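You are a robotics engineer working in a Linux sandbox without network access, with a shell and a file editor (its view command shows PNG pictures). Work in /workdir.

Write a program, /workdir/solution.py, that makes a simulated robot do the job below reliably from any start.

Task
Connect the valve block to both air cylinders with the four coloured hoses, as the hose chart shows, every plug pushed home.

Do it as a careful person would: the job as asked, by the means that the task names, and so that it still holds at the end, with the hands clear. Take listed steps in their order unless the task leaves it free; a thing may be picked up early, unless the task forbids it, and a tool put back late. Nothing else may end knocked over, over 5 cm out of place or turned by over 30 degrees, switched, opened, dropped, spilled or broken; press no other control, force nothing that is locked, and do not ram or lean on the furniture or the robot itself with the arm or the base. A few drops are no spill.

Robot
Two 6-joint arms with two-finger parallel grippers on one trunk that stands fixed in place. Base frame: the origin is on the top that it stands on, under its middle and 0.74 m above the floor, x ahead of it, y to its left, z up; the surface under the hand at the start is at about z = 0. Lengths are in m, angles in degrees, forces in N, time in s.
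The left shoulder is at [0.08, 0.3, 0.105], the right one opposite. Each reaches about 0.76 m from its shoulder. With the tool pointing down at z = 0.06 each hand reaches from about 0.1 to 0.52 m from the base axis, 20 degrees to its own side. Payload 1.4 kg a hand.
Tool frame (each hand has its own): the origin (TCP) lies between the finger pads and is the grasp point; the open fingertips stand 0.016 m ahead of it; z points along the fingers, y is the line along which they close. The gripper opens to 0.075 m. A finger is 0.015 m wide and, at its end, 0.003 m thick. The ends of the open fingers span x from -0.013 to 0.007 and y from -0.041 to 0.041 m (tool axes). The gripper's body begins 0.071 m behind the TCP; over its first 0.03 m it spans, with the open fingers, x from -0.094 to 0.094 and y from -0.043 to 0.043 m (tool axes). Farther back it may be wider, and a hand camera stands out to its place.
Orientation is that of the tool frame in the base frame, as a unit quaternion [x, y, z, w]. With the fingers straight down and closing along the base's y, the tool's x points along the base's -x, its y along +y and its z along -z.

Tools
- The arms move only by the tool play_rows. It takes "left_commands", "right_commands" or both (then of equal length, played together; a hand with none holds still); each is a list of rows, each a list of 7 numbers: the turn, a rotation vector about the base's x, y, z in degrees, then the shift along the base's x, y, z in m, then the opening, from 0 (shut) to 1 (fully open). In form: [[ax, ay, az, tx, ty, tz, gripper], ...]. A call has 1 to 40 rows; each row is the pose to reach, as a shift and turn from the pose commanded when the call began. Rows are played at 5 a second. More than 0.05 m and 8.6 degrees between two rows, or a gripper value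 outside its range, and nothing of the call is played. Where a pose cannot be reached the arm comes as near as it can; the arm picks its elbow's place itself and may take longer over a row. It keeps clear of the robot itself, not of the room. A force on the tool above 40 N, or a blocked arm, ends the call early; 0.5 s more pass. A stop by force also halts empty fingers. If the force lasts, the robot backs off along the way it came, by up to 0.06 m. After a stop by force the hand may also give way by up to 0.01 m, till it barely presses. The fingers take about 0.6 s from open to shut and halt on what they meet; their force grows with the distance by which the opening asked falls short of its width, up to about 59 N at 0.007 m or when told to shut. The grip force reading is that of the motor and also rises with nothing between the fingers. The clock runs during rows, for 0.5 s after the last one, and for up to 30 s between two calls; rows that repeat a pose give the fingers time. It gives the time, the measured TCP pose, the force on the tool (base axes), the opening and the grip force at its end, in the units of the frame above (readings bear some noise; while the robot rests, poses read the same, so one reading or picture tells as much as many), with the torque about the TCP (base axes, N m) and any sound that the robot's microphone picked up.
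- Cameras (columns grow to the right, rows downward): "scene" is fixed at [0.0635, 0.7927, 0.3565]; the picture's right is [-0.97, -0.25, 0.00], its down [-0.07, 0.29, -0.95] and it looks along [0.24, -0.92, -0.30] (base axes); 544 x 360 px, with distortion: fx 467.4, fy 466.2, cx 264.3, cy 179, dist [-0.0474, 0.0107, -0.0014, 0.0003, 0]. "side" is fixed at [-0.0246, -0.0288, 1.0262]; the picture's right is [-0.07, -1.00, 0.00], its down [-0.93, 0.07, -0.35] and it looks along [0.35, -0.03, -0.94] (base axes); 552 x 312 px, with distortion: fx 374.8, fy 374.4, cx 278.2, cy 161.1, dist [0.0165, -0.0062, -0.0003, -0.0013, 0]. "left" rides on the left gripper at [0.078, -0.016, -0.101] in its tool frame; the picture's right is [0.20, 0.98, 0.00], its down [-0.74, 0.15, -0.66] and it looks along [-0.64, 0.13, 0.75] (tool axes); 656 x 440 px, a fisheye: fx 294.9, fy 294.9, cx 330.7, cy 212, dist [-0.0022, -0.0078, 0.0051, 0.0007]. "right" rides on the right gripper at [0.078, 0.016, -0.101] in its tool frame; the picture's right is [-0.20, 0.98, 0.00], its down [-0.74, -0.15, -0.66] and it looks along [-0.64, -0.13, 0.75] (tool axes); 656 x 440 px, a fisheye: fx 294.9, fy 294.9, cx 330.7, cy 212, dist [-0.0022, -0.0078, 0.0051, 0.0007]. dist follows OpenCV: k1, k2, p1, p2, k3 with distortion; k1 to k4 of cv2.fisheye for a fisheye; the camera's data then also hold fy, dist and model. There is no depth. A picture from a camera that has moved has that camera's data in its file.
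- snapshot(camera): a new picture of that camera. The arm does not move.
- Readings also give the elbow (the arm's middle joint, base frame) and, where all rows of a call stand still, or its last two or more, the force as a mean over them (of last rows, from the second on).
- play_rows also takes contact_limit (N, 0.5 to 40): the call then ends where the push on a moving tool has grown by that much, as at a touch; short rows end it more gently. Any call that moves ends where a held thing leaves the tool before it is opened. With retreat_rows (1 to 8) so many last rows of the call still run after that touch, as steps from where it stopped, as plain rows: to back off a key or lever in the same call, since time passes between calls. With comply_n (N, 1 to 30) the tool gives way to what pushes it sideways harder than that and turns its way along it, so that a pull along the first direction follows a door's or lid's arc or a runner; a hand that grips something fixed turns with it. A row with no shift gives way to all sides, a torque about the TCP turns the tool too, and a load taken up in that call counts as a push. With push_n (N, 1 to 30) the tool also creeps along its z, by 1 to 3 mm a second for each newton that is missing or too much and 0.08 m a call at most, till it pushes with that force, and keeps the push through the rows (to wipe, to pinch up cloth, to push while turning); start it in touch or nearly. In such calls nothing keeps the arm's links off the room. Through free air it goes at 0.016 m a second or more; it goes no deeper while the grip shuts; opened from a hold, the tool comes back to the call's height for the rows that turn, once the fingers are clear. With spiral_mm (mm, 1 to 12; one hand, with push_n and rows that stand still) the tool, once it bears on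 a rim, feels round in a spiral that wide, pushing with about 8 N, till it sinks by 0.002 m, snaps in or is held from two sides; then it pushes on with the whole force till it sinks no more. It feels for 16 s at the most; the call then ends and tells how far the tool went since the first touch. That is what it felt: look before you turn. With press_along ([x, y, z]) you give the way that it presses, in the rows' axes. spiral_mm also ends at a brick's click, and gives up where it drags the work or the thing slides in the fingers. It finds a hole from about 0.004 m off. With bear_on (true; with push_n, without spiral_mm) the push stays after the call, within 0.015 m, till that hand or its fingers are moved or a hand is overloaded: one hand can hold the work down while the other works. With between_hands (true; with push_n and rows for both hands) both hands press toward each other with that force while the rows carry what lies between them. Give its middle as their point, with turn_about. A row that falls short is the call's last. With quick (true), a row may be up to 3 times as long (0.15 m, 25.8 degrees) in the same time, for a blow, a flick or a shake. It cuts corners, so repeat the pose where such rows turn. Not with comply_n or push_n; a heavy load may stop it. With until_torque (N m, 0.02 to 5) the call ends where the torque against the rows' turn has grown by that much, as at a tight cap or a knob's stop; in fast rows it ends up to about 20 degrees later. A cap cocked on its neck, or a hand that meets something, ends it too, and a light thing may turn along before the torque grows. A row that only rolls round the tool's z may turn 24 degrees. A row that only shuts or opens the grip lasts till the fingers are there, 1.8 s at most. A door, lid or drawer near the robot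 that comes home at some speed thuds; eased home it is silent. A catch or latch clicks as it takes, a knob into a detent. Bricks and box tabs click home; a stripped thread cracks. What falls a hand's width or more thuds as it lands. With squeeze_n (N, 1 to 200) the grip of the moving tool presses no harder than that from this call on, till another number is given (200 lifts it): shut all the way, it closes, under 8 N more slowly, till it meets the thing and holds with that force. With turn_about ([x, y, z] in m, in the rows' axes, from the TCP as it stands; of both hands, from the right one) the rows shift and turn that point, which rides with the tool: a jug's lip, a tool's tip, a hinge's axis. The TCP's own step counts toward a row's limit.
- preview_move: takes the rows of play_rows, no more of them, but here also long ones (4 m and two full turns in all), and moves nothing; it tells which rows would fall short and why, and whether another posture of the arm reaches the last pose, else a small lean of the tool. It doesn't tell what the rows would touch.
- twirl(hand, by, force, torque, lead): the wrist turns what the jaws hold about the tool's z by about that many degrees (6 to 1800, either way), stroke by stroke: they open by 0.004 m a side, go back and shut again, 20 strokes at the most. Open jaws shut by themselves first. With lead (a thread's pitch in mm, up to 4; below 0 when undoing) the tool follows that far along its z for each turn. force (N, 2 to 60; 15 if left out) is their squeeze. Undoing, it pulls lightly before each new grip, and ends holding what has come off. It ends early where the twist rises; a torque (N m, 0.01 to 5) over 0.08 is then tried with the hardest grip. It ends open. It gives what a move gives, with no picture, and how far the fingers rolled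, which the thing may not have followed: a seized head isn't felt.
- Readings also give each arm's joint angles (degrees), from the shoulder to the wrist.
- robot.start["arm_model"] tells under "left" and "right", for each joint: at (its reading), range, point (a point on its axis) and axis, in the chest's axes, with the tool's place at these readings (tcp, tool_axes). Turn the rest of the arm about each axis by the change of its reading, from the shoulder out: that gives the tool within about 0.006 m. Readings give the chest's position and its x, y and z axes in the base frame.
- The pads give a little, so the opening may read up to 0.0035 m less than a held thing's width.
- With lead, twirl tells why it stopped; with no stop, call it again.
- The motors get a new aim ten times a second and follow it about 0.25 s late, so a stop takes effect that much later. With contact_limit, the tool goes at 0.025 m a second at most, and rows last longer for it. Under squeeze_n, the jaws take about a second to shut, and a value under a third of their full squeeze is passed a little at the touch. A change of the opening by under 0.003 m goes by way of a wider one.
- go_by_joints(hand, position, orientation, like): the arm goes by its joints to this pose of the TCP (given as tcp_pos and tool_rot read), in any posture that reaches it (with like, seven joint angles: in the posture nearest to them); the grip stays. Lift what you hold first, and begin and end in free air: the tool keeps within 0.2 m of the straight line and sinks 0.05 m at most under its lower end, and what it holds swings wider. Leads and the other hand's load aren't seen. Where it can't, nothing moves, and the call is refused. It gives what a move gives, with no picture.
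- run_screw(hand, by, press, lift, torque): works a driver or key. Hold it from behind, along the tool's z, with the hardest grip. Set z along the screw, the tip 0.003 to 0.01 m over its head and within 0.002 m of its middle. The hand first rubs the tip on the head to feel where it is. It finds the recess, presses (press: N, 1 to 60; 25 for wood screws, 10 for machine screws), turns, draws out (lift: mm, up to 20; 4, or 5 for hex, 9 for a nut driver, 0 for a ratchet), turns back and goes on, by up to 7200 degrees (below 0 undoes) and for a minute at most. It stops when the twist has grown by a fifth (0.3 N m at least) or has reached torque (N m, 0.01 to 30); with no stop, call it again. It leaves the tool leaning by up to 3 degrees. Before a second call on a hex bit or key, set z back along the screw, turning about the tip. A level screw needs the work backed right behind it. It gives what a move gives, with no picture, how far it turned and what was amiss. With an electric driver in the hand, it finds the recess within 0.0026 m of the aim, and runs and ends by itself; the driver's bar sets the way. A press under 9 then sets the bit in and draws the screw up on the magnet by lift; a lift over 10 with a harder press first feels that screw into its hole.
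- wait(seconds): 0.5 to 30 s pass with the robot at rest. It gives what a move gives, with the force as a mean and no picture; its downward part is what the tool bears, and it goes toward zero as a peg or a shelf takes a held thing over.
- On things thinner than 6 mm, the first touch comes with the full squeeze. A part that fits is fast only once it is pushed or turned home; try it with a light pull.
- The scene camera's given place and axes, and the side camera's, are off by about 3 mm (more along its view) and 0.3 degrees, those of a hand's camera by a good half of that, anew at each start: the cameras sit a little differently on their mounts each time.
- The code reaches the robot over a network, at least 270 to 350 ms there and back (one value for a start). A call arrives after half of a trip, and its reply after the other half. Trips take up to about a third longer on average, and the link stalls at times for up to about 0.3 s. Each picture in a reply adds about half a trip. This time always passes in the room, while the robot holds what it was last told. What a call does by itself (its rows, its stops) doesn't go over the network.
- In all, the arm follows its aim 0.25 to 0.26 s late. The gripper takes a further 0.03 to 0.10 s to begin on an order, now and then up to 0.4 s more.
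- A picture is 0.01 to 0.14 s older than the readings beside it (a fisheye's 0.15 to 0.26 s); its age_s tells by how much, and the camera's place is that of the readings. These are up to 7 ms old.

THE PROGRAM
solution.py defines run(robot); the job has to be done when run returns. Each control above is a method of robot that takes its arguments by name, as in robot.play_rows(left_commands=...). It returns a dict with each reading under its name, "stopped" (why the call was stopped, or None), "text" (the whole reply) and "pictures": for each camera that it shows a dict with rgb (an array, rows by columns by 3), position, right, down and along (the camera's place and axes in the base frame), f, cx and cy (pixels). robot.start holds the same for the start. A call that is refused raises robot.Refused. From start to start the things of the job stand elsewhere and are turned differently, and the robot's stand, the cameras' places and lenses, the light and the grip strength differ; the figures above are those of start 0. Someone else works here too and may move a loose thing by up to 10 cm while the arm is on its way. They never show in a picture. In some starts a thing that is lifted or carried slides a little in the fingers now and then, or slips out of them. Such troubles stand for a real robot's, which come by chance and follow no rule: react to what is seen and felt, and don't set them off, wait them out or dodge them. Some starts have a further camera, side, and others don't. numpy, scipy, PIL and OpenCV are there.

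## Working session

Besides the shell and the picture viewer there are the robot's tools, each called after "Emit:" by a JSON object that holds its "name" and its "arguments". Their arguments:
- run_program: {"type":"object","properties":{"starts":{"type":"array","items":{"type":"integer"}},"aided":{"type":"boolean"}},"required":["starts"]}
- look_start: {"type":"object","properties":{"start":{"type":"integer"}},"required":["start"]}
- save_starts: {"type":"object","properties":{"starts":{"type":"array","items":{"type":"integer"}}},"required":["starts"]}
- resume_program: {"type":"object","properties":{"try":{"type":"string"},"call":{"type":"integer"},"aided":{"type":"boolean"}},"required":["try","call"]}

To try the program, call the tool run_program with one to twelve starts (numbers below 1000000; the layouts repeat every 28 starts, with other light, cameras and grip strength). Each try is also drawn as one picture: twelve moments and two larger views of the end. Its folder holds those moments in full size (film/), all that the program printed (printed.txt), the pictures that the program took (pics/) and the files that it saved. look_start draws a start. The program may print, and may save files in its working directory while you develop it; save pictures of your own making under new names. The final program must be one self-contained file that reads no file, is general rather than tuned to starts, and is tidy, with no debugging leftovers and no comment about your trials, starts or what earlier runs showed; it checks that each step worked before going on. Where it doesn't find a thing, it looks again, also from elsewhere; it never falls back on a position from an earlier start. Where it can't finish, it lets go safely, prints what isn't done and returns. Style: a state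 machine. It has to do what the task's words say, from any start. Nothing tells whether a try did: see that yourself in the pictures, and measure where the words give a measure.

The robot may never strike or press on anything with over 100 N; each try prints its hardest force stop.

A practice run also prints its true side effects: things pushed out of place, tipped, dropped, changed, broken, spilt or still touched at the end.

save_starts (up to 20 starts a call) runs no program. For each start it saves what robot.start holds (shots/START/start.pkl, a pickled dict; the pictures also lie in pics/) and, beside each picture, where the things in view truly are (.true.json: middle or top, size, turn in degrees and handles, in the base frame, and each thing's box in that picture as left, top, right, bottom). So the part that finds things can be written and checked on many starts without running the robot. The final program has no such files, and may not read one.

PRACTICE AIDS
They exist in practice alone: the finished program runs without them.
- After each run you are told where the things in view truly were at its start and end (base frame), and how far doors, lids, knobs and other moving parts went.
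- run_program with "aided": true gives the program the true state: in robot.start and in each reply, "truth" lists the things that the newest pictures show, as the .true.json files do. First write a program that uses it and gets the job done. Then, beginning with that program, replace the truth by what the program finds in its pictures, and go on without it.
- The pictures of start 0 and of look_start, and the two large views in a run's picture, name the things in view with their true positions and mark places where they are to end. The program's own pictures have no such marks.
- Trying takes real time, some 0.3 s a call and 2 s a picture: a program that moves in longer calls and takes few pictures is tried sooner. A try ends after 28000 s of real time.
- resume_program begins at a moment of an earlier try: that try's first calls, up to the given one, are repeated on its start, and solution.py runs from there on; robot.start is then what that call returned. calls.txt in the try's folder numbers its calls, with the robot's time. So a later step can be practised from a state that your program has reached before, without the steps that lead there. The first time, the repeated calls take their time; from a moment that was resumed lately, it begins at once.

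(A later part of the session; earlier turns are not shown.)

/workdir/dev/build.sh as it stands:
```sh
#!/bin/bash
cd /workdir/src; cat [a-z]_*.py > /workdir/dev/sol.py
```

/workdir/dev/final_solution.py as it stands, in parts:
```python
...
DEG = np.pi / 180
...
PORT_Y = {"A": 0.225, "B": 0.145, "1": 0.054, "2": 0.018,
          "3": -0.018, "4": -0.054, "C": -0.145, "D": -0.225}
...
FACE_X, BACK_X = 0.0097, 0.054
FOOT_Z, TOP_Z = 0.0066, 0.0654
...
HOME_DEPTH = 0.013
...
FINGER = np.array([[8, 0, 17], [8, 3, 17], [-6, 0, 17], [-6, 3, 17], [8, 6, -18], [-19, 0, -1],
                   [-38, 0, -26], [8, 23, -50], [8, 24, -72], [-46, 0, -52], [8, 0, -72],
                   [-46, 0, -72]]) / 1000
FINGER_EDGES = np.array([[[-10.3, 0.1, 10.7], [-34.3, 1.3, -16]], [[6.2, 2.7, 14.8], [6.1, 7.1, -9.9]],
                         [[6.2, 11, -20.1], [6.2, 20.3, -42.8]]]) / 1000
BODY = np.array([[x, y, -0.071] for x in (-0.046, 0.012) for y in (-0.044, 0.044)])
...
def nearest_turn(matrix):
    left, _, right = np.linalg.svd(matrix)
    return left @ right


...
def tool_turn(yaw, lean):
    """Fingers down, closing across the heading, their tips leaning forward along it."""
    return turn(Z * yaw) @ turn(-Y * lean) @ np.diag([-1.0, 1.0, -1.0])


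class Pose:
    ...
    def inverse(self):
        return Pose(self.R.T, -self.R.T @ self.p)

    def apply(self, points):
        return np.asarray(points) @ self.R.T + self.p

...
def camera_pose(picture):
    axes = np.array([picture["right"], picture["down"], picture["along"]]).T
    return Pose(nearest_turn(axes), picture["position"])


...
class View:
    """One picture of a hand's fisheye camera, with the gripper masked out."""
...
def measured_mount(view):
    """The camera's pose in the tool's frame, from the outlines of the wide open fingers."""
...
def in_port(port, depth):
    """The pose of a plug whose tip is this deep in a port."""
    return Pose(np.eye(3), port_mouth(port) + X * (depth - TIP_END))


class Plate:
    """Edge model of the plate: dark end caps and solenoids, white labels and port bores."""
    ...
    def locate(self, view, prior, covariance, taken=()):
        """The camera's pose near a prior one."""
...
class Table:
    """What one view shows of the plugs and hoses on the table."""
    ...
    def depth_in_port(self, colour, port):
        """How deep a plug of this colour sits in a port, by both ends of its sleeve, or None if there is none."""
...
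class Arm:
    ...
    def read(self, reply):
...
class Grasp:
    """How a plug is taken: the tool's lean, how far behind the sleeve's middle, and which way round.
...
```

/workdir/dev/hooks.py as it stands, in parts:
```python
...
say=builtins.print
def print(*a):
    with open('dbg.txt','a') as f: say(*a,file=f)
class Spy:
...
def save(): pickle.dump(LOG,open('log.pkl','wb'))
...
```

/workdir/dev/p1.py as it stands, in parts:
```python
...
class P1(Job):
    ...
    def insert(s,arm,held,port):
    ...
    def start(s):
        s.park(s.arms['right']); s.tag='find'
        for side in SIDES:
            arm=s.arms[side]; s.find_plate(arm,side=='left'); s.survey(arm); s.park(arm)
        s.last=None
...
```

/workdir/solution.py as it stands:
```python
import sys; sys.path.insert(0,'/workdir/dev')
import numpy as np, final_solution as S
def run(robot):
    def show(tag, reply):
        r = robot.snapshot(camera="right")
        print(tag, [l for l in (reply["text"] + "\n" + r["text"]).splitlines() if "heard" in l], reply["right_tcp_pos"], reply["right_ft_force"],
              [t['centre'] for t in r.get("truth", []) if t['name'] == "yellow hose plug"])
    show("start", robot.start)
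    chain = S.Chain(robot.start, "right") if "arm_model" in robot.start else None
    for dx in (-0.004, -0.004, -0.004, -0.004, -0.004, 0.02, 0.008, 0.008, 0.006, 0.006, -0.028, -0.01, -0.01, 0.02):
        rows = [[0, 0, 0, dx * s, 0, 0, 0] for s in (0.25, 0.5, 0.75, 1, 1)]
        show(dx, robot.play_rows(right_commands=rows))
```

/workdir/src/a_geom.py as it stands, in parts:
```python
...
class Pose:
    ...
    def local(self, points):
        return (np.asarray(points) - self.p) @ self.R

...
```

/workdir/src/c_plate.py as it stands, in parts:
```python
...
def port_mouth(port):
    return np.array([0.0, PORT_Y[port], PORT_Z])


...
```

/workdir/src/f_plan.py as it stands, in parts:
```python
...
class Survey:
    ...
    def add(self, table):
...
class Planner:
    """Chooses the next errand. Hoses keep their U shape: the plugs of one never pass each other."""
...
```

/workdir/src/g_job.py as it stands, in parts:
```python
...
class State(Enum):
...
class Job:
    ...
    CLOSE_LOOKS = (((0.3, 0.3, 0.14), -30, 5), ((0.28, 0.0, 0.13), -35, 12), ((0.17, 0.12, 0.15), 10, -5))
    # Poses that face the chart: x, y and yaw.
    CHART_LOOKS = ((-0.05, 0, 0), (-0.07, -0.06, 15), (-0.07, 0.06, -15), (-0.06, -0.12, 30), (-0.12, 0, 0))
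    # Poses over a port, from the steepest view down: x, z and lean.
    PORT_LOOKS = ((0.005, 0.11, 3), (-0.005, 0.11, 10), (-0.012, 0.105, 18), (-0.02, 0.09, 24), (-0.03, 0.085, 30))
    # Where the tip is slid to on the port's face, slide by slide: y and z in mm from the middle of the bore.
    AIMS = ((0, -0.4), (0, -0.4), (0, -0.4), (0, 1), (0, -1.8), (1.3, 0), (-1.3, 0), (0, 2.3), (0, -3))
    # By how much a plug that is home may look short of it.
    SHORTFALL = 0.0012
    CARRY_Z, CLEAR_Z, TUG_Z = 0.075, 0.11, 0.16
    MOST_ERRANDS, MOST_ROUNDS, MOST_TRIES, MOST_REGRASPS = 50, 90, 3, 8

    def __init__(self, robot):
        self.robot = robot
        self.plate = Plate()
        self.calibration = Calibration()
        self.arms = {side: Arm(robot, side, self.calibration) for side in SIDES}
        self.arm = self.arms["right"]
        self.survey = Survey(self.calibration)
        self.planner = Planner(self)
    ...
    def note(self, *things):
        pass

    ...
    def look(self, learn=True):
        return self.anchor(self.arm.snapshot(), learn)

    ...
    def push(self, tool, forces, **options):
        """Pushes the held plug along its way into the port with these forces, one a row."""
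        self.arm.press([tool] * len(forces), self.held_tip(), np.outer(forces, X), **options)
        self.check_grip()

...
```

```bash
cd /workdir; cp bak/solution_045.py solution.py; md5sum solution.py; ls runs/050_start3054 runs/050_start3054/pics runs/050_start3054/film | tr '\n' ' '; sed -n 1188,1296p solution.py; sed -n 330,384p solution.py
```

```text
663f306522c9b9ec0c44e81cd9593c39  solution.py
runs/050_start3054: calls.txt film film.png pics printed.txt solution.py  runs/050_start3054/film: 00_0s.png 01_37s.png 02_63s.png 03_103s.png 04_133s.png 05_196s.png 06_247s.png 07_345s.png 08_430s.png 09_591s.png 10_697s.png 11_795s.png  runs/050_start3054/pics: 420_right.json 420_right.png 422_right.json 422_right.png 424_right.json 424_right.png 426_right.json 426_right.png 428_right.json 428_right.png 430_right.json 430_right.png 433_right.json 433_right.png 435_right.json 435_right.png 437_right.json 437_right.png 439_right.json 439_right.png 441_right.json 441_right.png 443_right.json 443_right.png 445_right.json 445_right.png 447_right.json 447_right.png 449_right.json 449_right.png 

def solid(corners):
    """Points all over a convex part."""
    return np.array([a + (b - a) * share for a, b in combinations(corners, 2) for share in np.linspace(0, 1, 6)])


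def way_lengths(places):
    """How far each of some places along a hose is from the first one."""
    tree = minimum_spanning_tree(np.linalg.norm(np.array(places) - np.array(places)[:, None], axis=-1))
    return shortest_path(tree, directed=False, indices=0)


def over(tool):
    """The pose from which the hand comes down to this one."""
    return tool.shifted(0.012 * tool.R[:, 0]).at_height(0.09)


@dataclass(frozen=True)
class Grasp:
    """How a plug is taken: the tool's lean, how far behind the sleeve's middle, and which way round.

    A tug takes a bit of hose, away from its plugs.
    """
    lean: float
    back: float = 0.006
    reverse: bool = False
    tug: bool = False

    @property
    def on_hose(self):
        return self.tug or self.back > 2 * SLEEVE_HALF

    def tool(self, plug_pose):
        R = tool_turn(yaw_of(plug_pose) + np.pi * self.reverse, self.lean * DEG)
        place = plug_pose.apply(-X * self.back)
        return Pose(R, place - Z * (SLEEVE_RADIUS + (FINGER @ R[2]).min()))


@dataclass
class Errand:
    """An arm takes a plug to a port, or, with no port, lays it down at a spot."""
    arm: Arm
    plug: Plug
    grasp: Grasp
    port: str = None
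    spot: Pose = None
    tries: int = 0


class Planner:
    """Chooses the next errand. Hoses keep their U shape: the plugs of one never pass each other."""

    HANDS = {opening: np.vstack([solid(FINGER + Y * opening / 2) * [1, sign, 1] for sign in (-1, 1)]
                                + [solid(BODY), solid(CAMERA)]) for opening in (GRASP_OPENING, WIDE_OPENING)}
    FOOTPRINT = np.array([[x, y, 0] for x in np.linspace(-0.012, 0.012, 7) for y in np.linspace(-0.016, 0.016, 9)])
    PLUGGING_GRASPS = {Grasp(22): 0.0, Grasp(17): 0.1, Grasp(27): 0.1, Grasp(22, 0.01): 0.25, Grasp(32): 0.3}
    SHIFTING_GRASPS = {**PLUGGING_GRASPS, Grasp(6): 0.3, Grasp(10, -0.008): 0.4, Grasp(-15, -0.008): 1.5,
                       Grasp(10, 0.042): 0.8, Grasp(20, 0.055): 0.9,
                       Grasp(8, 0.0, True): 0.8, Grasp(8, 0.045, True): 1.2}
    TUGGING_GRASPS = {Grasp(10, 0.0, tug=True): 0.0, Grasp(25, 0.0, tug=True): 0.2}
    SPOTS = np.array([[x, y, SLEEVE_RADIUS] for x in np.arange(-25, -10) / 100 for y in np.arange(-30, 31) / 100])
    NARROWEST, WIDEST = 0.045, 0.29
    MOST_CLEARINGS, MOST_TUGS = 4, 6

    def __init__(self, job):
        self.job, self.survey = job, job.survey
        self.failures, self.used_spots = [], []
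        self.clearings, self.tugs = Counter(), Counter()
        self.current = None

    def collides(self, tool, taken, margin=0.0015, opening=GRASP_OPENING):
        """Whether the open hand would come down on the plate, the chart, a plugged-in plug or anything tall."""
        points, plate = tool.apply(self.HANDS[opening]), self.job.plate
        fronts = [[-0.045 if port in taken else 0.0, y - 0.008, 0.0] for port, y in PORT_Y.items()]
        backs = [[FACE_X, y + 0.008, PORT_Z + 0.008] for y in PORT_Y.values()]
        low, high = np.vstack([plate.low, fronts, [0.09, -1, 0]]), np.vstack([plate.high, backs, [1, 1, 1]])
        if ((points[:, None] > low - margin) & (points[:, None] < high + margin)).all(2).any():
            return True
        low_points = points[(points[:, 2] < 0.078) & (points[:, 0] < 0)]
        return bool(self.survey.near_tall(low_points, 3 + int(1500 * margin)).any())

    def can_go(self, arm, tool, taken, spare=1):
        return not self.collides(tool, taken, 0.002 * spare) and arm.reaches(tool, over(tool), spare=spare)

    def grasp_cost(self, plug, grasp):
        """What speaks against a grasp: other hoses and plugs under the fingers, and earlier failures."""
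        footprint = plug.pose.apply(self.FOOTPRINT - X * grasp.back)
        clutter = float(self.survey.clutter(plug.colour, footprint))
        for other in self.job.loose_plugs(plug.colour):
            if other is not plug:
                clutter += (np.abs(other.pose.local(footprint)[:, :2]) < [0.022, SLEEVE_RADIUS]).all(1).mean()
        failed = [0.3 + 0.9 * (abs(errand.grasp.back - grasp.back) < 0.01) + 0.4 * (errand.grasp == grasp)
                  for errand in self.failures
                  if errand.plug.colour == plug.colour and errand.plug.distance(plug) < 0.025]
        return 4 * clutter + 2 * (plug.covered and not grasp.on_hose) + sum(failed)

    def takings(self, plug, grasps):
        """The arms and grasps that can take a plug, with their costs, the best first."""
        found = []
        for grasp in grasps:
            cost = grasps[grasp] + self.grasp_cost(plug, grasp)
            for arm in self.job.arms.values():
                if self.can_go(arm, grasp.tool(plug.pose), self.job.plugged):
                    stretch = np.linalg.norm(arm.joints(grasp.tool(plug.pose), arm.chain.home) - arm.chain.home)
                    found.append((cost + 0.1 * stretch + 0.05 * (arm is not self.job.arm), arm, grasp))
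        return sorted(found, key=lambda taking: taking[0])

    def untidiness(self, places, port, partner):
# ---------------------------------------------------------------- the test plate

def port_mouth(port):
    return np.array([0.0, PORT_Y[port], PORT_Z])


def in_port(port, depth):
    """The pose of a plug whose tip is this deep in a port."""
    return Pose(np.eye(3), port_mouth(port) + X * (depth - TIP_END))


class Plate:
    """Edge model of the plate: dark end caps and solenoids, white labels and port bores."""

    def __init__(self):
        self.edges, self.boxes = [], []
        for port, y in PORT_Y.items():
            for angle in np.arange(12) * 30 * DEG:
                out = Y * np.cos(angle) + Z * np.sin(angle)
                self.add_edge(port_mouth(port) + out * BORE_RADIUS, np.cross(X, out), out, -X, port=port)
            if port.isalpha():
                self.add_dark_box([FACE_X, y - 0.0122, FOOT_Z], [BACK_X, y + 0.0122, TOP_Z], (8, 5, 10))
                self.add_label(np.array([FACE_X, y, 0.05605]), Y * 0.0083, Z * 0.0077)
                self.boxes.append(([0.001, y - 0.009, PORT_Z - 0.009], [FACE_X, y + 0.009, PORT_Z + 0.009]))
        for low, high in ((0.0066, 0.066), (-0.066, -0.0066)):
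            self.add_dark_box([0.0285, low, TOP_Z], [0.0518, high, 0.0823], (4, 12, 4))
        for left, right in ("AB", "CD"):
            self.boxes.append(([0.014, PORT_Y[right], 0.012], [0.05, PORT_Y[left], 0.06]))
        self.boxes.append(([FACE_X, -0.074, FOOT_Z], [BACK_X, 0.074, TOP_Z]))
        self.point, self.along, self.bright, self.face, self.other_face, self.port = (
            np.array(column) for column in zip(*self.edges))
        self.outline = self.other_face.any(1)
        self.low, self.high = (np.array(corners) for corners in zip(*self.boxes))

    def add_edge(self, point, along, bright, face, other_face=(0, 0, 0), port=""):
        self.edges.append((point, along, bright, face, other_face, port))

    def add_label(self, middle, half_width, half_height):
        for out, along in ((half_width, half_height), (half_height, half_width)):
            for sign in (-1, 1):
                for share in (-0.6, -0.2, 0.2, 0.6):
                    self.add_edge(middle + sign * out + share * along, unit(along), -sign * unit(out), -X)

    def add_dark_box(self, low, high, counts):
        self.boxes.append((low, high))
        middle, half = np.add(low, high) / 2, np.subtract(high, low) / 2
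        for a, count in enumerate(counts):
            along, first, second = np.roll(np.eye(3), -a, 0)
            for face in (first, -first):
                for other in (second, -second):
                    for share in np.linspace(-1, 1, count + 2)[1:-1]:
                        self.add_edge(middle + half * (face + other + share * along),
                                      along, face + other, face, other)

    def covers(self, points, eye):
```

View /workdir/runs/050_start3054/film.png

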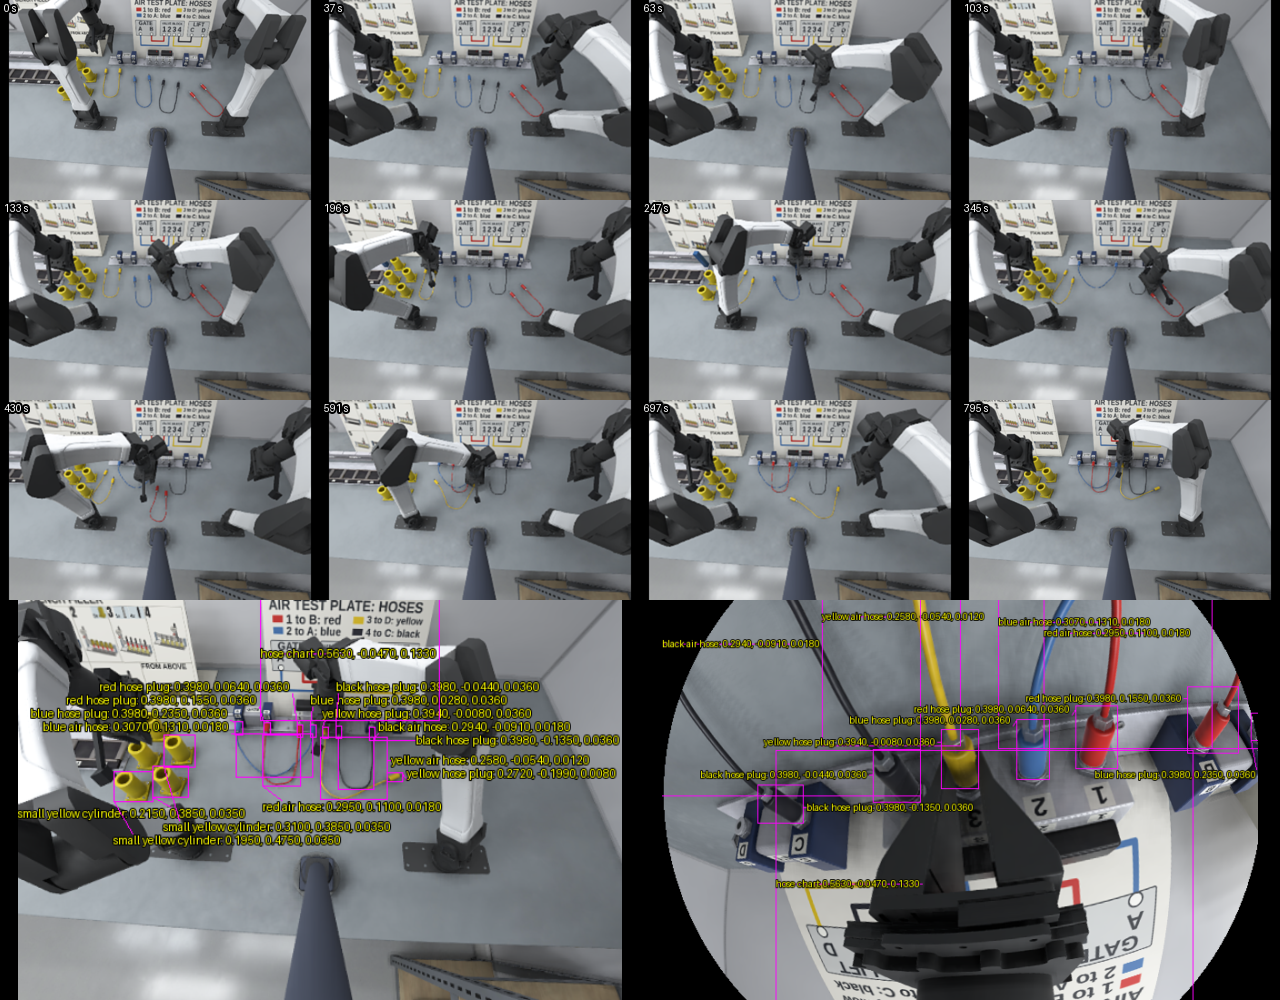

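```bash
cd /workdir; cat runs/050_start3054/pics/420_right.json | head -c 900; echo; sed -n 160,195p solution.py; sed -n 317,329p solution.py; sed -n 428,463p solution.py; sed -n 631,650p solution.py; sed -n 706,773p solution.py
```

```text
{"position": [0.2851, 0.0092, 0.1181], "right": [0.2438, 0.9585, 0.1473], "down": [0.4649, -0.2488, 0.8496], "along": [0.8512, -0.1386, -0.5064], "f": 294.9, "cx": 330.7, "cy": 212.0, "fy": 294.9, "dist": [-0.0022, -0.0078, 0.0051, 0.0007], "model": "fisheye", "age_s": 0.158}
# ---------------------------------------------------------------- pictures

def camera_pose(picture):
    axes = np.array([picture["right"], picture["down"], picture["along"]]).T
    return Pose(nearest_turn(axes), picture["position"])


def sample(image, pixels):
    """Bilinear samples of an image at an array of pixels of any shape."""
    shape, count = pixels.shape[:-1], int(np.prod(pixels.shape[:-1]))
    grid = np.zeros((count // 1024 + 1, 1024, 2), np.float32)
    grid.reshape(-1, 2)[:count] = pixels.reshape(-1, 2)
    values = cv2.remap(image, grid, None, cv2.INTER_LINEAR)
    return values.reshape((-1,) + image.shape[2:])[:count].reshape(shape + image.shape[2:])


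def disc(radius):
    return cv2.getStructuringElement(cv2.MORPH_ELLIPSE, (2 * radius + 1, 2 * radius + 1))


class View:
    """One picture of a hand's fisheye camera, with the gripper masked out."""

    def __init__(self, picture, mount, opening):
        self.rgb = picture["rgb"].astype(np.float32)
        self.focal = np.array([picture["f"], picture.get("fy", picture["f"])], np.float32)
        self.centre = np.array([picture["cx"], picture["cy"]], np.float32)
        self.dist = [float(k) for k in picture["dist"]]
        self.size = np.array(self.rgb.shape[1::-1])
        self.mount, self.opening = mount, opening
        self.camera = None
        self.anchored = False
        self.fingers = self.finger_mask()
        self.free = (cv2.dilate(self.fingers | self.rim_mask(), disc(5)) == 0).astype(np.float32)
        self.gradients = {}

def measured_mount(view):
    """The camera's pose in the tool's frame, from the outlines of the wide open fingers."""
    edges = [np.array([a + (b - a) * share + Y * view.opening / 2, unit(b - a), Y * bright]) * [1, sign, 1]
             for sign in (-1, 1) for (a, b), bright in zip(FINGER_EDGES, (-1, 1, 1)) for share in np.linspace(0, 1, 8)]
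    points, along, bright = (np.array(column) for column in zip(*edges))
    info = np.diag(np.r_[[0.2 * DEG] * 3, [0.003] * 3] ** -2.0)
    fit = CameraFit(view.mount)
    for reach in (12, 8, 5, 3, 2):
        pixels, normals = view.edges(points, along, bright, fit.camera)
        fit = fit_camera(view, fit.camera, points, pixels, normals, view.mount, info, reach)
    return fit.camera if fit.share > 0.6 else view.mount


        return cameras

    def locate(self, view, prior, covariance, taken=()):
        """The camera's pose near a prior one."""
        info = np.linalg.inv(covariance)
        fit = self.refine(view, prior, prior, info, taken)
        if fit.share > 0.8:
            return fit
        span = np.clip(2.5 * np.sqrt(np.diag(covariance)[:3].max()), 2.5 * DEG, 8 * DEG)
        others = [self.refine(view, camera, prior, info, taken) for camera in self.likely_turns(view, prior, span)]
        return max([fit] + others, key=lambda f: f.quality)

    def search(self, view, read_camera):
        """The camera's pose in the plate's frame, wherever the plate stands ahead of the robot."""
        gradient = view.gradient(3.5) * view.free[..., None]
        grid = np.stack(np.meshgrid(np.arange(0.3, 0.64, 0.01), np.arange(-0.3, 0.3, 0.007), 0.0), -1).reshape(-1, 3)
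        guesses = []
        for tilt in np.array([-4, 0, 4]) * DEG:
            camera = Pose(read_camera.R @ turn(X * tilt), read_camera.p)
            origins = camera.local(grid).astype(np.float32)
            for yaw in np.arange(-66, 67, 3) * DEG:
                middle = Pose(turn(Z * yaw), grid.mean(0)).inverse() @ camera
                index, _, normals = self.visible(view, middle)
                few = np.flatnonzero(self.outline[index])[::5]
                points = origins[:, None] + (self.point[index[few]] @ middle.R).astype(np.float32)
                score = np.clip((sample(gradient, view.pixel(points)) * normals[few]).sum(-1), -0.02, 0.05).sum(1)
                guesses.append((score.max(), Pose(turn(Z * yaw), grid[score.argmax()]).inverse() @ camera))
        covariance = np.diag([2 * DEG] * 3 + [0.03] * 3) ** 2
        best = CameraFit(None)
        for _, camera in sorted(guesses, key=lambda guess: -guess[0])[:12]:
            best = max(best, self.locate(view, camera, covariance), key=lambda f: f.quality)
            if best.share > 0.85 and best.count > 120:
                break
        return best


    def sleeve_colour(self, colour, held):
        """How much of the colour shows on the rear half of a sleeve whose pose is in the camera's frame."""
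        return sample(self.maps[colour], self.view.pixel(held.apply(np.outer(np.linspace(-0.004, 0.004, 5), X)))).mean()

    def depth_in_port(self, colour, port):
        """How deep a plug of this colour sits in a port, by both ends of its sleeve, or None if there is none."""
        mouth, xs = port_mouth(port), np.arange(-0.04, 0.006, 0.0002)
        up = unit((self.view.camera.p - mouth) * [0, 1, 1])

        def profile(maps, radius, arc, back):
            ring = np.array([turn(X * angle * DEG) @ up for angle in np.linspace(-arc, arc, 5)]) * radius
            return sample(maps[colour], self.view.project(mouth + ring + (xs[:, None, None] - back) * X)).mean(1)

        amount = profile(self.maps, SLEEVE_RADIUS, 36, 0.0)
        ends = profile(self.plain, SLEEVE_RADIUS, 36, 0.0) - profile(self.plain, NUT_RADIUS, 20, NUT_BEHIND)
        k = max(range(110, len(xs) - 12),
                key=lambda k: ends[k - 12:k].mean() - ends[k:k + 12].mean() + 0.3 * amount[k - 110:k].mean())
        return xs[k] + HOME_DEPTH if amount[k - 110:k].mean() > 0.45 else None

    @cached_property


class PlugModel:
    """Edge model of a plug seen from close behind. Its pose is in the camera's frame."""

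    # The colour channels in which each sleeve is darkest.
    DARKEST = {"red": (0, 0.5, 0.5), "yellow": (0, 0, 1), "blue": (1, 0, 0), "black": (0.45, 0.45, 0.1)}
    # Arcs of the sleeve's two rims, the nut and the hose: x, radius, angles, 1 if bright outside.
    ARCS = ((-0.0143, 0.0068, (-40, -27, -15, 195, 207, 220), 1),
            (0.0147, 0.0071, range(42, 140, 12), 1),
            (-0.0143, NUT_RADIUS, range(30, 151, 24), -1),
            (-0.02, 0.002, range(10, 171, 40), 1))

    def __init__(self, colour, view, pose):
        self.mix, self.view, self.prior = self.DARKEST[colour], view, pose
        self.visible = (1 - view.fingers).astype(np.float32)

    def outline(self, pose):
        """Points on the plug's edges, with the way along each edge and toward its bright side."""
        axis = pose.R[:, 0]
        side = unit(np.cross(pose.p, axis))
        near = np.cross(side, axis)
        edges = [(x * axis + sign * 0.0072 * side, axis, sign * side)
                 for x in (-0.0125, -0.0105, -0.0085) for sign in (-1, 1)]
        for x, radius, angles, bright in self.ARCS:
            for angle in np.radians(angles):
                out = np.cos(angle) * side + np.sin(angle) * near
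                edges.append((x * axis + radius * out, np.cross(axis, out), bright * out))
        points, along, bright = (np.array(column) for column in zip(*edges))
        return points + pose.p, along, bright

    def likely_poses(self, depths):
        """The ways in which the plug may have slid and pitched that best suit the picture."""
        prior, across = self.prior, self.prior.R[:, 1]
        points, along, bright = self.outline(prior)
        normals = self.view.edges(points, along, bright, IDENTITY)[1]
        gradient = self.view.gradient(1.2, self.mix) * self.visible[..., None]
        up, guesses = unit(np.cross(across, prior.p)), []
        shifts = np.array([rise * up + depth * np.cross(up, across)
                           for rise in np.linspace(-0.009, 0.009, 31) for depth in depths])
        for pitch in np.arange(-24, 25, 3) * DEG:
            turned = (points - prior.p) @ turn(across * pitch).T + prior.p
            found = sample(gradient, self.view.pixel(turned + shifts[:, None]))
            score = np.clip((found * normals).sum(-1), -0.04, 0.08).sum(1)
            guesses.append((score.max(), prior.moved(np.r_[across * pitch, shifts[score.argmax()]])))
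        return [pose for _, pose in sorted(guesses, key=lambda guess: -guess[0])[:3]]

    def refine(self, pose, info):
        for reach in (4, 3, 2):
            points, along, bright = self.outline(pose)
            pixels, normals = self.view.edges(points, along, bright, IDENTITY)
            offset, weight = seek_edges(self.view.gradient(0.7, self.mix), pixels, normals, reach, 0.025)
            seen = sample(self.visible, pixels) > 0.5
            shift = np.einsum("nk,nkj->nj", normals, self.view.slopes(points, IDENTITY))
            J = np.c_[np.cross(points - pose.p, shift), shift]
            step, _, residual = robust_step(J, offset, weight * seen, info, pose.step_from(self.prior), reach, 1.0)
            pose = pose.moved(step)
        return (weight * (np.abs(residual) < 1))[seen].sum() / max(seen.sum(), 24), pose

    def fit(self, turns, shifts, depths=(0.0,)):
        """The share of edges found, and the pose; turns and shifts are its spread in its own axes."""
        axes = np.kron(np.eye(2), self.prior.R)
        info = axes @ np.diag(np.r_[np.radians(turns), shifts] ** -2.0) @ axes.T
        fits = [self.refine(pose, info) for pose in [self.prior] + self.likely_poses(depths)]
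        return max(fits, key=lambda fit: fit[0])


# ---------------------------------------------------------------- the hose chart
```

```bash
cd /workdir/dev; cat > gap.py <<'E'
import sys, json, glob, numpy as np
from PIL import Image
from final_solution import *
np.set_printoptions(suppress=True, precision=1, linewidth=200)
def load(p):
    d=json.load(open(p[:-4]+'.json')); d['rgb']=np.array(Image.open(p).convert('RGB')); return d
def nominal(side):
    s=1 if side=='right' else -1
    R=np.array([[-0.2*s,0.98,0],[-0.74,-0.15*s,-0.66],[-0.64,-0.13*s,0.75]]).T
    return Pose(nearest_turn(R),[0.078,0.016*s,-0.101])
import pickle
st=pickle.load(open('/workdir/shots/0/start.pkl','rb'))
def mount(run,side):
    t=Pose(Rotation.from_quat(st[side+'_tool_rot']).as_matrix(),st[side+'_tcp_pos'])
    m=t.inverse()@camera_pose(st['pictures'][side])
    return measured_mount(View(load(f'/workdir/runs/{run}/pics/000_{side}.png'),m,0.0747))
plate=Plate()
def dense(c): return np.array([a+(b-a)*s for a,b in combinations(c,2) for s in np.linspace(0,1,40)])
def gaps(tool,op=0.0135):
    out=[]
    for name,pts in (('finger',np.vstack([dense(FINGER+Y*op/2)*[1,s,1] for s in (-1,1)])),('body',dense(BODY))):
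        P=tool.apply(pts)
        d=np.maximum(plate.low-P[:,None],P[:,None]-plate.high)
        D=np.where((d<0).all(2),d.max(2),np.linalg.norm(np.maximum(d,0),axis=2))
        i,j=np.unravel_index(D.argmin(),D.shape)
        out.append((name,round(D.min()*1e3,1),(P[i]*1e3).round(1).tolist()))
    return out
if __name__=='__main__':
    m=mount('046_start3054','right'); prior=None
    for p in sorted(glob.glob('/workdir/runs/050_start3054/pics/*_right.png')):
        pic=load(p); v=View(pic,m,0.0135)
        if prior is None: prior=Grasp(22).tool(in_port('3',0.011))@m
        fit=plate.locate(v,prior,np.diag([4*DEG]*3+[0.008]*3)**2,'1234ABC'); prior=fit.camera
        tool=fit.camera@m.inverse()
        print(p[-13:],fit.count,round(fit.share,2),tool.p*1e3,'lean %.1f'%np.degrees(np.arcsin(tool.R[0,2])),gaps(tool))
E
python3 gap.py
```

```text
420_right.png 181 0.87 [-15.  -17.9  46.3] lean 20.7 [('finger', np.float64(3.6), [6.1, -10.8, 65.7]), ('body', np.float64(52.6), [2.3, -64.0, 127.9])]
422_right.png 179 0.86 [-15.  -17.8  46.4] lean 20.6 [('finger', np.float64(3.5), [6.2, -10.7, 65.7]), ('body', np.float64(52.6), [2.5, -63.9, 128.0])]
424_right.png 182 0.88 [-15.1 -17.7  46. ] lean 21.3 [('finger', np.float64(3.8), [6.3, -11.0, 67.0]), ('body', np.float64(53.0), [1.1, -64.3, 127.7])]
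426_right.png 181 0.87 [-15.1 -17.6  45.9] lean 21.7 [('finger', np.float64(3.9), [6.1, -11.0, 67.0]), ('body', np.float64(53.3), [0.4, -64.3, 127.5])]
428_right.png 180 0.87 [-15.3 -17.5  45.6] lean 22.4 [('finger', np.float64(4.3), [5.7, -10.9, 67.0]), ('body', np.float64(54.0), [-1.1, -64.4, 127.4])]
430_right.png 179 0.86 [-15.5 -17.5  45.3] lean 23.3 [('finger', np.float64(4.8), [5.2, -11.1, 67.0]), ('body', np.float64(54.8), [-2.8, -64.5, 127.2])]
433_right.png 179 0.87 [-15.3 -17.6  45.9] lean 21.7 [('finger', np.float64(4.1), [6.0, -10.8, 67.0]), ('body', np.float64(53.8), [0.2, -63.6, 128.0])]
435_right.png 181 0.89 [-15.2 -17.9  46.6] lean 20.1 [('finger', np.float64(3.6), [6.2, -10.5, 65.7]), ('body', np.float64(52.8), [3.1, -63.0, 128.6])]
437_right.png 173 0.86 [-15.6 -18.1  47.2] lean 18.8 [('finger', np.float64(3.6), [6.5, -26.1, 67.0]), ('body', np.float64(52.2), [4.9, -62.8, 128.9])]
439_right.png 173 0.86 [-15.9 -18.   47.8] lean 17.4 [('finger', np.float64(3.5), [6.7, -10.3, 67.2]), ('body', np.float64(51.8), [6.6, -62.3, 129.2])]
441_right.png 174 0.86 [-16.3 -18.1  48.3] lean 16.5 [('finger', np.float64(3.6), [6.6, -25.8, 67.2]), ('body', np.float64(51.5), [7.6, 26.1, 129.3])]
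443_right.png 176 0.86 [-16.9 -18.   47.1] lean 19.2 [('finger', np.float64(4.9), [5.0, -25.5, 66.9]), ('body', np.float64(52.6), [2.8, -64.2, 128.2])]
445_right.png 183 0.88 [-17.2 -17.7  46.3] lean 21.0 [('finger', np.float64(5.8), [4.2, -10.9, 67.2]), ('body', np.float64(54.1), [-0.6, -64.2, 127.9])]
447_right.png 179 0.86 [-17.6 -17.4  45.5] lean 22.9 [('finger', np.float64(6.6), [3.3, -11.0, 67.1]), ('body', np.float64(55.6), [-4.2, -64.5, 127.3])]
449_right.png 179 0.87 [-17.4 -17.6  46.2] lean 21.4 [('finger', np.float64(6.0), [4.0, -10.7, 67.1]), ('body', np.float64(54.8), [-1.4, -63.4, 128.3])]
```

```bash
cd /workdir; diff -r src bak/src_045 && echo same; cat dev/wrapper.py; echo ------; cat dev/stage.py; echo ------; cat dev/final.py; echo ------; grep -n "def push_home" -A 75 src/g_job.py; grep -n "def look_at_tip" -A 8 src/g_job.py
```

```text
same
import sys; sys.path.insert(0,'/workdir/dev')
from hooks import *
def run(robot):
    robot=Spy(robot); job=Job(robot)
    try: job.run()
    finally: save(); say(''.join(sorted(job.home)),job.errands)
------
import sys; sys.path.insert(0,'/workdir/dev')
from hooks import *
class Staged(Job):
    done=set()
    def enter(s):
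        r=super().enter()
        if r is State.PUSH_HOME and 'short' not in s.done:
            s.done.add('short'); print('STAGE short'); s.regrasps+=[s.errand.port]*2
            s.push(s.arm.tool,[8,4,0]); return State.LET_GO
        return r
    def push_home(s):
        r=super().push_home()
        if s.arm.snapped and 'unheard' not in s.done and not s.regrasps.count(s.errand.port):
            s.done.add('unheard'); print('STAGE unheard'); s.arm.snapped=False; s.regrasps+=[s.errand.port]*2
        return r
    def lift(s):
        r=super().lift(); e=s.errand
        if e.port=='D' and {'4','C'}<=set(s.plugged):
            for name in ('hook','under'):
                if name not in s.done:
                    s.done.add(name); print('STAGE',name)
                    a,b=(e.grasp.tool(plug_pose([x,y,SLEEVE_RADIUS],-35*DEG)) for x,y in ((-0.158,-0.027),(-0.125,-0.05)))
                    s.ferry(a.at_height(s.CARRY_Z)); s.arm.move(a.shifted(Z*0.001),b.shifted(Z*0.001),speed=0.05,free=False); s.look()
                    if name=='under': return State.LET_GO
                    s.arm.move(b.at_height(s.CARRY_Z),free=False); s.look()
                    break
        return r
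def run(robot):
    robot=Spy(robot); job=Staged(robot)
    try: job.run()
    finally: save(); say(''.join(sorted(job.home)),job.errands)
------
import re,ast
s=open('/workdir/dev/sol.py').read()
s=s.replace('''    def note(self, *things):
        pass

''','')
lines=[l for l in s.split('\n') if not re.match(r'\s*(self\.note\(|view\.fit, view\.prediction|self\.stats =)',l)]
s='\n'.join(lines)
ast.parse(s)
open('/workdir/dev/final_solution.py','w').write(s)
# crude lint
tree=ast.parse(s)
defs=[n.name for n in ast.walk(tree) if isinstance(n,(ast.FunctionDef,ast.ClassDef))]
for n in ast.walk(tree):
    if isinstance(n,(ast.Import,ast.ImportFrom)): defs+=[a.asname or a.name for a in n.names]
    if isinstance(n,ast.Name) and isinstance(n.ctx,ast.Store): defs.append(n.id)
    if isinstance(n,ast.Attribute) and isinstance(n.ctx,ast.Store): defs.append(n.attr)
    if isinstance(n,ast.arg): defs.append(n.arg)
loads={n.id for n in ast.walk(tree) if isinstance(n,ast.Name) and isinstance(n.ctx,ast.Load)}|{n.attr for n in ast.walk(tree) if isinstance(n,ast.Attribute) and isinstance(n.ctx,ast.Load)}
print('unused',sorted(set(defs)-loads))
for f in ast.walk(tree):
    if isinstance(f,ast.FunctionDef):
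        st={n.id for n in ast.walk(f) if isinstance(n,ast.Name) and isinstance(n.ctx,ast.Store)}|{a.arg for a in f.args.args}
        ld={n.id for n in ast.walk(f) if isinstance(n,ast.Name) and isinstance(n.ctx,ast.Load)}
        if st-ld-{'_','self'}: print('local',f.name,st-ld-{'_','self'})
print(len(lines),'lines; long:',[(i+1,len(l)) for i,l in enumerate(lines) if len(l)>120])
------
428:    def push_home(self):
429-        """Pushes harder and harder until the plug snaps in, and tries it with a light pull."""
430-        arm, port, tip = self.arm, self.errand.port, self.held_tip()
431-        shift = np.clip(arm.tool.apply(tip) - port_mouth(port), -0.002, 0.002) * [0, 1, 1]
432-        home = self.tool_for(in_port(port, HOME_DEPTH).shifted(shift))
433-        self.push(home, [8, 10, 12, 14, 14, 14])
434-        self.note("push", 14, arm.tool.apply(tip)[0], arm.snapped)
435-        if not arm.snapped and (self.errand.tries or arm.tool.apply(tip)[0] < HOME_DEPTH):
436-            self.rock(home, 14)
437-            self.note("rock", arm.tool.apply(tip)[0], arm.snapped)
438-        for force in (18, 22):
439-            if not arm.snapped and arm.tool.apply(tip)[0] > HOME_DEPTH - 0.002:
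440-                self.push(home, [force - 2, force, force])
441-                self.note("push", force, arm.tool.apply(tip)[0], arm.snapped)
442-        self.push(home, [14, 10, 6, 2, -2, -5, -7, -7])
443-        self.note("pull", arm.tool.apply(tip)[0])
444-        if not arm.snapped and arm.tool.apply(tip)[0] < 0.004:
445-            return State.BACK_OUT
446-        self.push(home, [-3, 3, 8, 12, 12, 6, 2, 0])
447-        return State.LET_GO
448-
449-    def back_out(self):
450-        """Takes the tip off the port for a fresh start; after a few of those the plug is taken anew."""
451-        self.errand.tries += 1
452-        self.push(self.arm.tool, [4, 1, 0], rest=0)
453-        self.carry(self.tool_for(in_port(self.errand.port, -0.012)), speed=0.03, free=False)
454-        return State.ENTER if self.look_at_plug() and self.errand.tries < self.MOST_TRIES else State.LAY_DOWN
455-
456-    def let_go(self):
457-        """Opens the fingers, at the port or else low over the table, and takes the hand up."""
458-        arm, errand = self.arm, self.errand
459-        at_port = errand and errand.port and self.held and np.linalg.norm(
460-            arm.tool.apply(self.held_tip()) - port_mouth(errand.port) - X * HOME_DEPTH) < 0.016
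461-        if at_port and arm.snapped:
462-            self.fast.add(errand.port)
463-        if self.held and arm.opening > EMPTY_OPENING and arm.tool.p[2] > 0.03 and not at_port:
464-            back = arm.tool.shifted(-X * max(0.0, arm.tool.p[0] + 0.07))
465-            with suppress(OutOfReach):
466-                arm.move(back, back.at_height(0.024), speed=0.06, free=False)
467-        if arm.aim < GRASP_OPENING:
468-            tight = at_port or self.planner.collides(arm.tool, self.plugged, opening=WIDE_OPENING)
469-            arm.grip(GRASP_OPENING if tight else WIDE_OPENING)
470-        self.held = None
471-        arm.rise(self.CLEAR_Z)
472-        return State.CHECK_PORT if at_port else State.PLAN
473-
474-    def check_port(self):
475-        """A plug is home if it looks so from above and is known to be fast. Otherwise it is taken again."""
476-        errand, port = self.errand, self.errand.port
477-        self.unchecked.discard(port)
478-        self.plugged[port] = errand.plug.colour
479-        depth, regrasps = self.look_at_port(port, errand.plug.colour), self.regrasps.count(port)
480-        self.note("snapped", port, port in self.fast)
481-        if depth is not None and depth > HOME_DEPTH - self.SHORTFALL and port in self.fast:
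482-            self.home.add(port)
483-            return State.PLAN
484-        self.home.discard(port)
485-        self.fast.discard(port)
486-        if depth is None:
487-            del self.plugged[port]
488-            return State.PLAN
489-        errand.plug = Plug(errand.plug.colour, in_port(port, depth))
490-        grasps = self.port_grasps(self.arm, errand.plug)
491-        if regrasps == self.MOST_REGRASPS or not grasps:
492-            return State.PLAN
493-        self.regrasps.append(port)
494-        errand.grasp = grasps[regrasps % len(grasps)]
495-        return State.GRASP_AT_PORT
496-
497-    def grasp_at_port(self):
498-        """Takes a plug that isn't home: twice to push it again, the third time to draw it out."""
499-        arm, errand = self.arm, self.errand
500-        tool = errand.grasp.tool(errand.plug.pose)
501-        arm.move(over(tool), tool.shifted(Z * 0.02))
502-        self.look()
503-        arm.settle(tool.shifted(Z * 0.02), np.array([0.002, 0.001, 0.004]), 2)
160:    def look_at_tip(self):
161-        """Where the held plug's tip is, from the mouth of its port, while the arm bends under a push."""
162-        return (self.look(learn=False).camera @ self.held).apply(X * TIP_END) - port_mouth(self.errand.port)
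163-
164-    def squareness(self, arm, tool, port):
165-        """The angle at which the camera sees a port's axis, up to the one that shows a plug's depth well."""
166-        return min(np.arccos(unit(port_mouth(port) - (tool @ arm.mount).p)[0]), 50 * DEG)
167-
168-    def port_looks(self, arm, port):
```

```bash
cd /workdir; python3 - <<'E'
p='src/g_job.py'; s=open(p).read()
s=s.replace('''    def squareness(self, arm, tool, port):''','''    def look_at_finger_room(self):
        """How far the fingers' slanted edge is from the top of the face over the ports."""
        tool = self.look(learn=False).camera @ self.arm.mount.inverse()
        low, high = tool.apply(FINGER_EDGES[0])
        return FACE_X - (low + (high - low) * (TOP_Z - low[2]) / (high[2] - low[2]))[0]

    def squareness(self, arm, tool, port):''')
s=s.replace('''        self.push(home, [-3, 3, 8, 12, 12, 6, 2, 0])
        return State.LET_GO
''','''        self.push(home, [-3, 3, 8, 12, 12, 6, 2, 0])
        room = self.look_at_finger_room()
        self.note("room", port, room)
        self.errand.cut_short = room < self.LEAST_ROOM
        return State.LET_GO
''')
s=s.replace('''    SHORTFALL = 0.0012
''','''    SHORTFALL = 0.0012
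    # Fingers that end a push nearer than this to the port's face may have met it before the plug was right in.
    LEAST_ROOM = 0.0012
''')
s=s.replace('''        """A plug is home if it looks so from above and is known to be fast. Otherwise it is taken again."""''',
'''        """A plug is home if it looks so from above, is fast and got a full push. Otherwise it is taken again."""''')
s=s.replace('''        if depth is not None and depth > HOME_DEPTH - self.SHORTFALL and port in self.fast:
            self.home.add(port)
            return State.PLAN
        self.home.discard(port)
        self.fast.discard(port)
''','''        if depth is None or depth < HOME_DEPTH - self.SHORTFALL:
            self.fast.discard(port)
        if port in self.fast and not errand.cut_short:
            self.home.add(port)
            return State.PLAN
        self.home.discard(port)
''')
open(p,'w').write(s)
p='src/f_plan.py'; s=open(p).read()
s=s.replace('''    tries: int = 0
''','''    tries: int = 0
    cut_short: bool = False
''')
open(p,'w').write(s)
E
cd dev; bash build.sh; python3 final.py; diff final_solution.py ../bak/solution_045.py
cat > gap2.py <<'E'
from gap import *
def room(tool):
    low,high=tool.apply(FINGER_EDGES[0]); return (FACE_X-(low+(high-low)*(TOP_Z-low[2])/(high[2]-low[2]))[0])*1e3
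for g in Planner.PLUGGING_GRASPS: print(g, round(room(g.tool(in_port('3',HOME_DEPTH))),1))
m=mount('046_start3054','right'); prior=Grasp(22).tool(in_port('3',0.011))@m
for p in sorted(glob.glob('/workdir/runs/050_start3054/pics/*_right.png')):
    v=View(load(p),m,0.0135)
    fit=plate.locate(v,prior,np.diag([4*DEG]*3+[0.008]*3)**2,'1234ABC'); prior=fit.camera
    print(p[-13:],round(room(fit.camera@m.inverse()),2))
v=View(load('/workdir/runs/046_start3054/pics/422_right.png'),m,0.023)
fit=plate.locate(v,Pose(tool_turn(0,3*DEG),[0.005,PORT_Y['3'],0.11])@m,np.diag([4*DEG]*3+[0.008]*3)**2,'1234ABC'); v.camera=fit.camera
t=Table(v,{'3':'yellow'}); print(fit.share,[ (p,t.depth_in_port(c,p)) for p,c in (('3','yellow'),('2','blue'),('4','black'))])
E
python3 gap2.py
```

```text
unused ['_', '__init__', '__matmul__', 'align', 'back_out', 'check_port', 'find_plate', 'grasp_at_port', 'hover', 'inspect', 'lay_down', 'let_go', 'lift', 'plan', 'pull_out', 'push_home', 'read_chart', 'trace_hose']
1982 lines; long: []
1236d1235
<     cut_short: bool = False
1498,1499d1496
<     # Fingers that end a push nearer than this to the port's face may have met it before the plug was right in.
<     LEAST_ROOM = 0.0012
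1615,1620d1611
<     def look_at_finger_room(self):
<         """How far the fingers' slanted edge is from the top of the face over the ports."""
<         tool = self.look(learn=False).camera @ self.arm.mount.inverse()
<         low, high = tool.apply(FINGER_EDGES[0])
<         return FACE_X - (low + (high - low) * (TOP_Z - low[2]) / (high[2] - low[2]))[0]
< 
1885,1886d1875
<         room = self.look_at_finger_room()
<         self.errand.cut_short = room < self.LEAST_ROOM
1915c1904
<         """A plug is home if it looks so from above, is fast and got a full push. Otherwise it is taken again."""
---
>         """A plug is home if it looks so from above and is known to be fast. Otherwise it is taken again."""
1920,1922c1909
<         if depth is None or depth < HOME_DEPTH - self.SHORTFALL:
<             self.fast.discard(port)
<         if port in self.fast and not errand.cut_short:
---
>         if depth is not None and depth > HOME_DEPTH - self.SHORTFALL and port in self.fast:
1925a1913
>         self.fast.discard(port)
Grasp(lean=22, back=0.006, reverse=False, tug=False) 7.4
Grasp(lean=17, back=0.006, reverse=False, tug=False) 4.8
Grasp(lean=27, back=0.006, reverse=False, tug=False) 9.5
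Grasp(lean=22, back=0.01, reverse=False, tug=False) 11.4
Grasp(lean=32, back=0.006, reverse=False, tug=False) 11.5
420_right.png 1.39
422_right.png 1.33
424_right.png 1.66
426_right.png 1.82
428_right.png 2.25
430_right.png 2.78
433_right.png 2.0
435_right.png 1.4
437_right.png 1.43
439_right.png 1.33
441_right.png 1.47
443_right.png 2.87
445_right.png 3.78
447_right.png 4.7
449_right.png 4.05
0.9206349206349206 [('3', np.float64(0.012599999999999759)), ('2', np.float64(0.013599999999999753)), ('4', np.float64(0.013399999999999754))]
```

```bash
cd /workdir; sed -i 's/LEAST_ROOM = 0.0012/LEAST_ROOM = 0.0028/' src/g_job.py; cd dev; bash build.sh; python3 final.py | tail -1
cat > stage2.py <<'E'
import sys; sys.path.insert(0,'/workdir/dev')
from hooks import *
NOMINAL={(22,6):7.4,(17,6):4.8,(27,6):9.5,(22,10):11.4,(32,6):11.5}
class Staged(Job):
    n=0
    def grasp(s):
        e=s.errand
        if e.port:
            s.n+=1
            if s.n%2:
                want=(0.5,-0.5,0.0,1.0)[s.n//2%4]
                e.grasp=Grasp(e.grasp.lean,e.grasp.back-(NOMINAL[e.grasp.lean,round(e.grasp.back*1e3)]-want)/1000); print('STAGE',e.port,want)
        return super().grasp()
    def check_port(s):
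        e=s.errand; r=super().check_port()
        ts=[t['centre'] for t in s.robot.truth if t['name']==e.plug.colour+' hose plug']
        P=s.calibration.plate()
        print('TRUE',e.port,ts and min(ts,key=lambda c:np.linalg.norm(P.local(np.array(c))-port_mouth(e.port))),r.name)
        return r
def run(robot):
    robot=Spy(robot); job=Staged(robot)
    try: job.run()
    finally: save(); say(''.join(sorted(job.home)),job.errands)
E
cp stage2.py ../solution.py
```

```text
1982 lines; long: []
```

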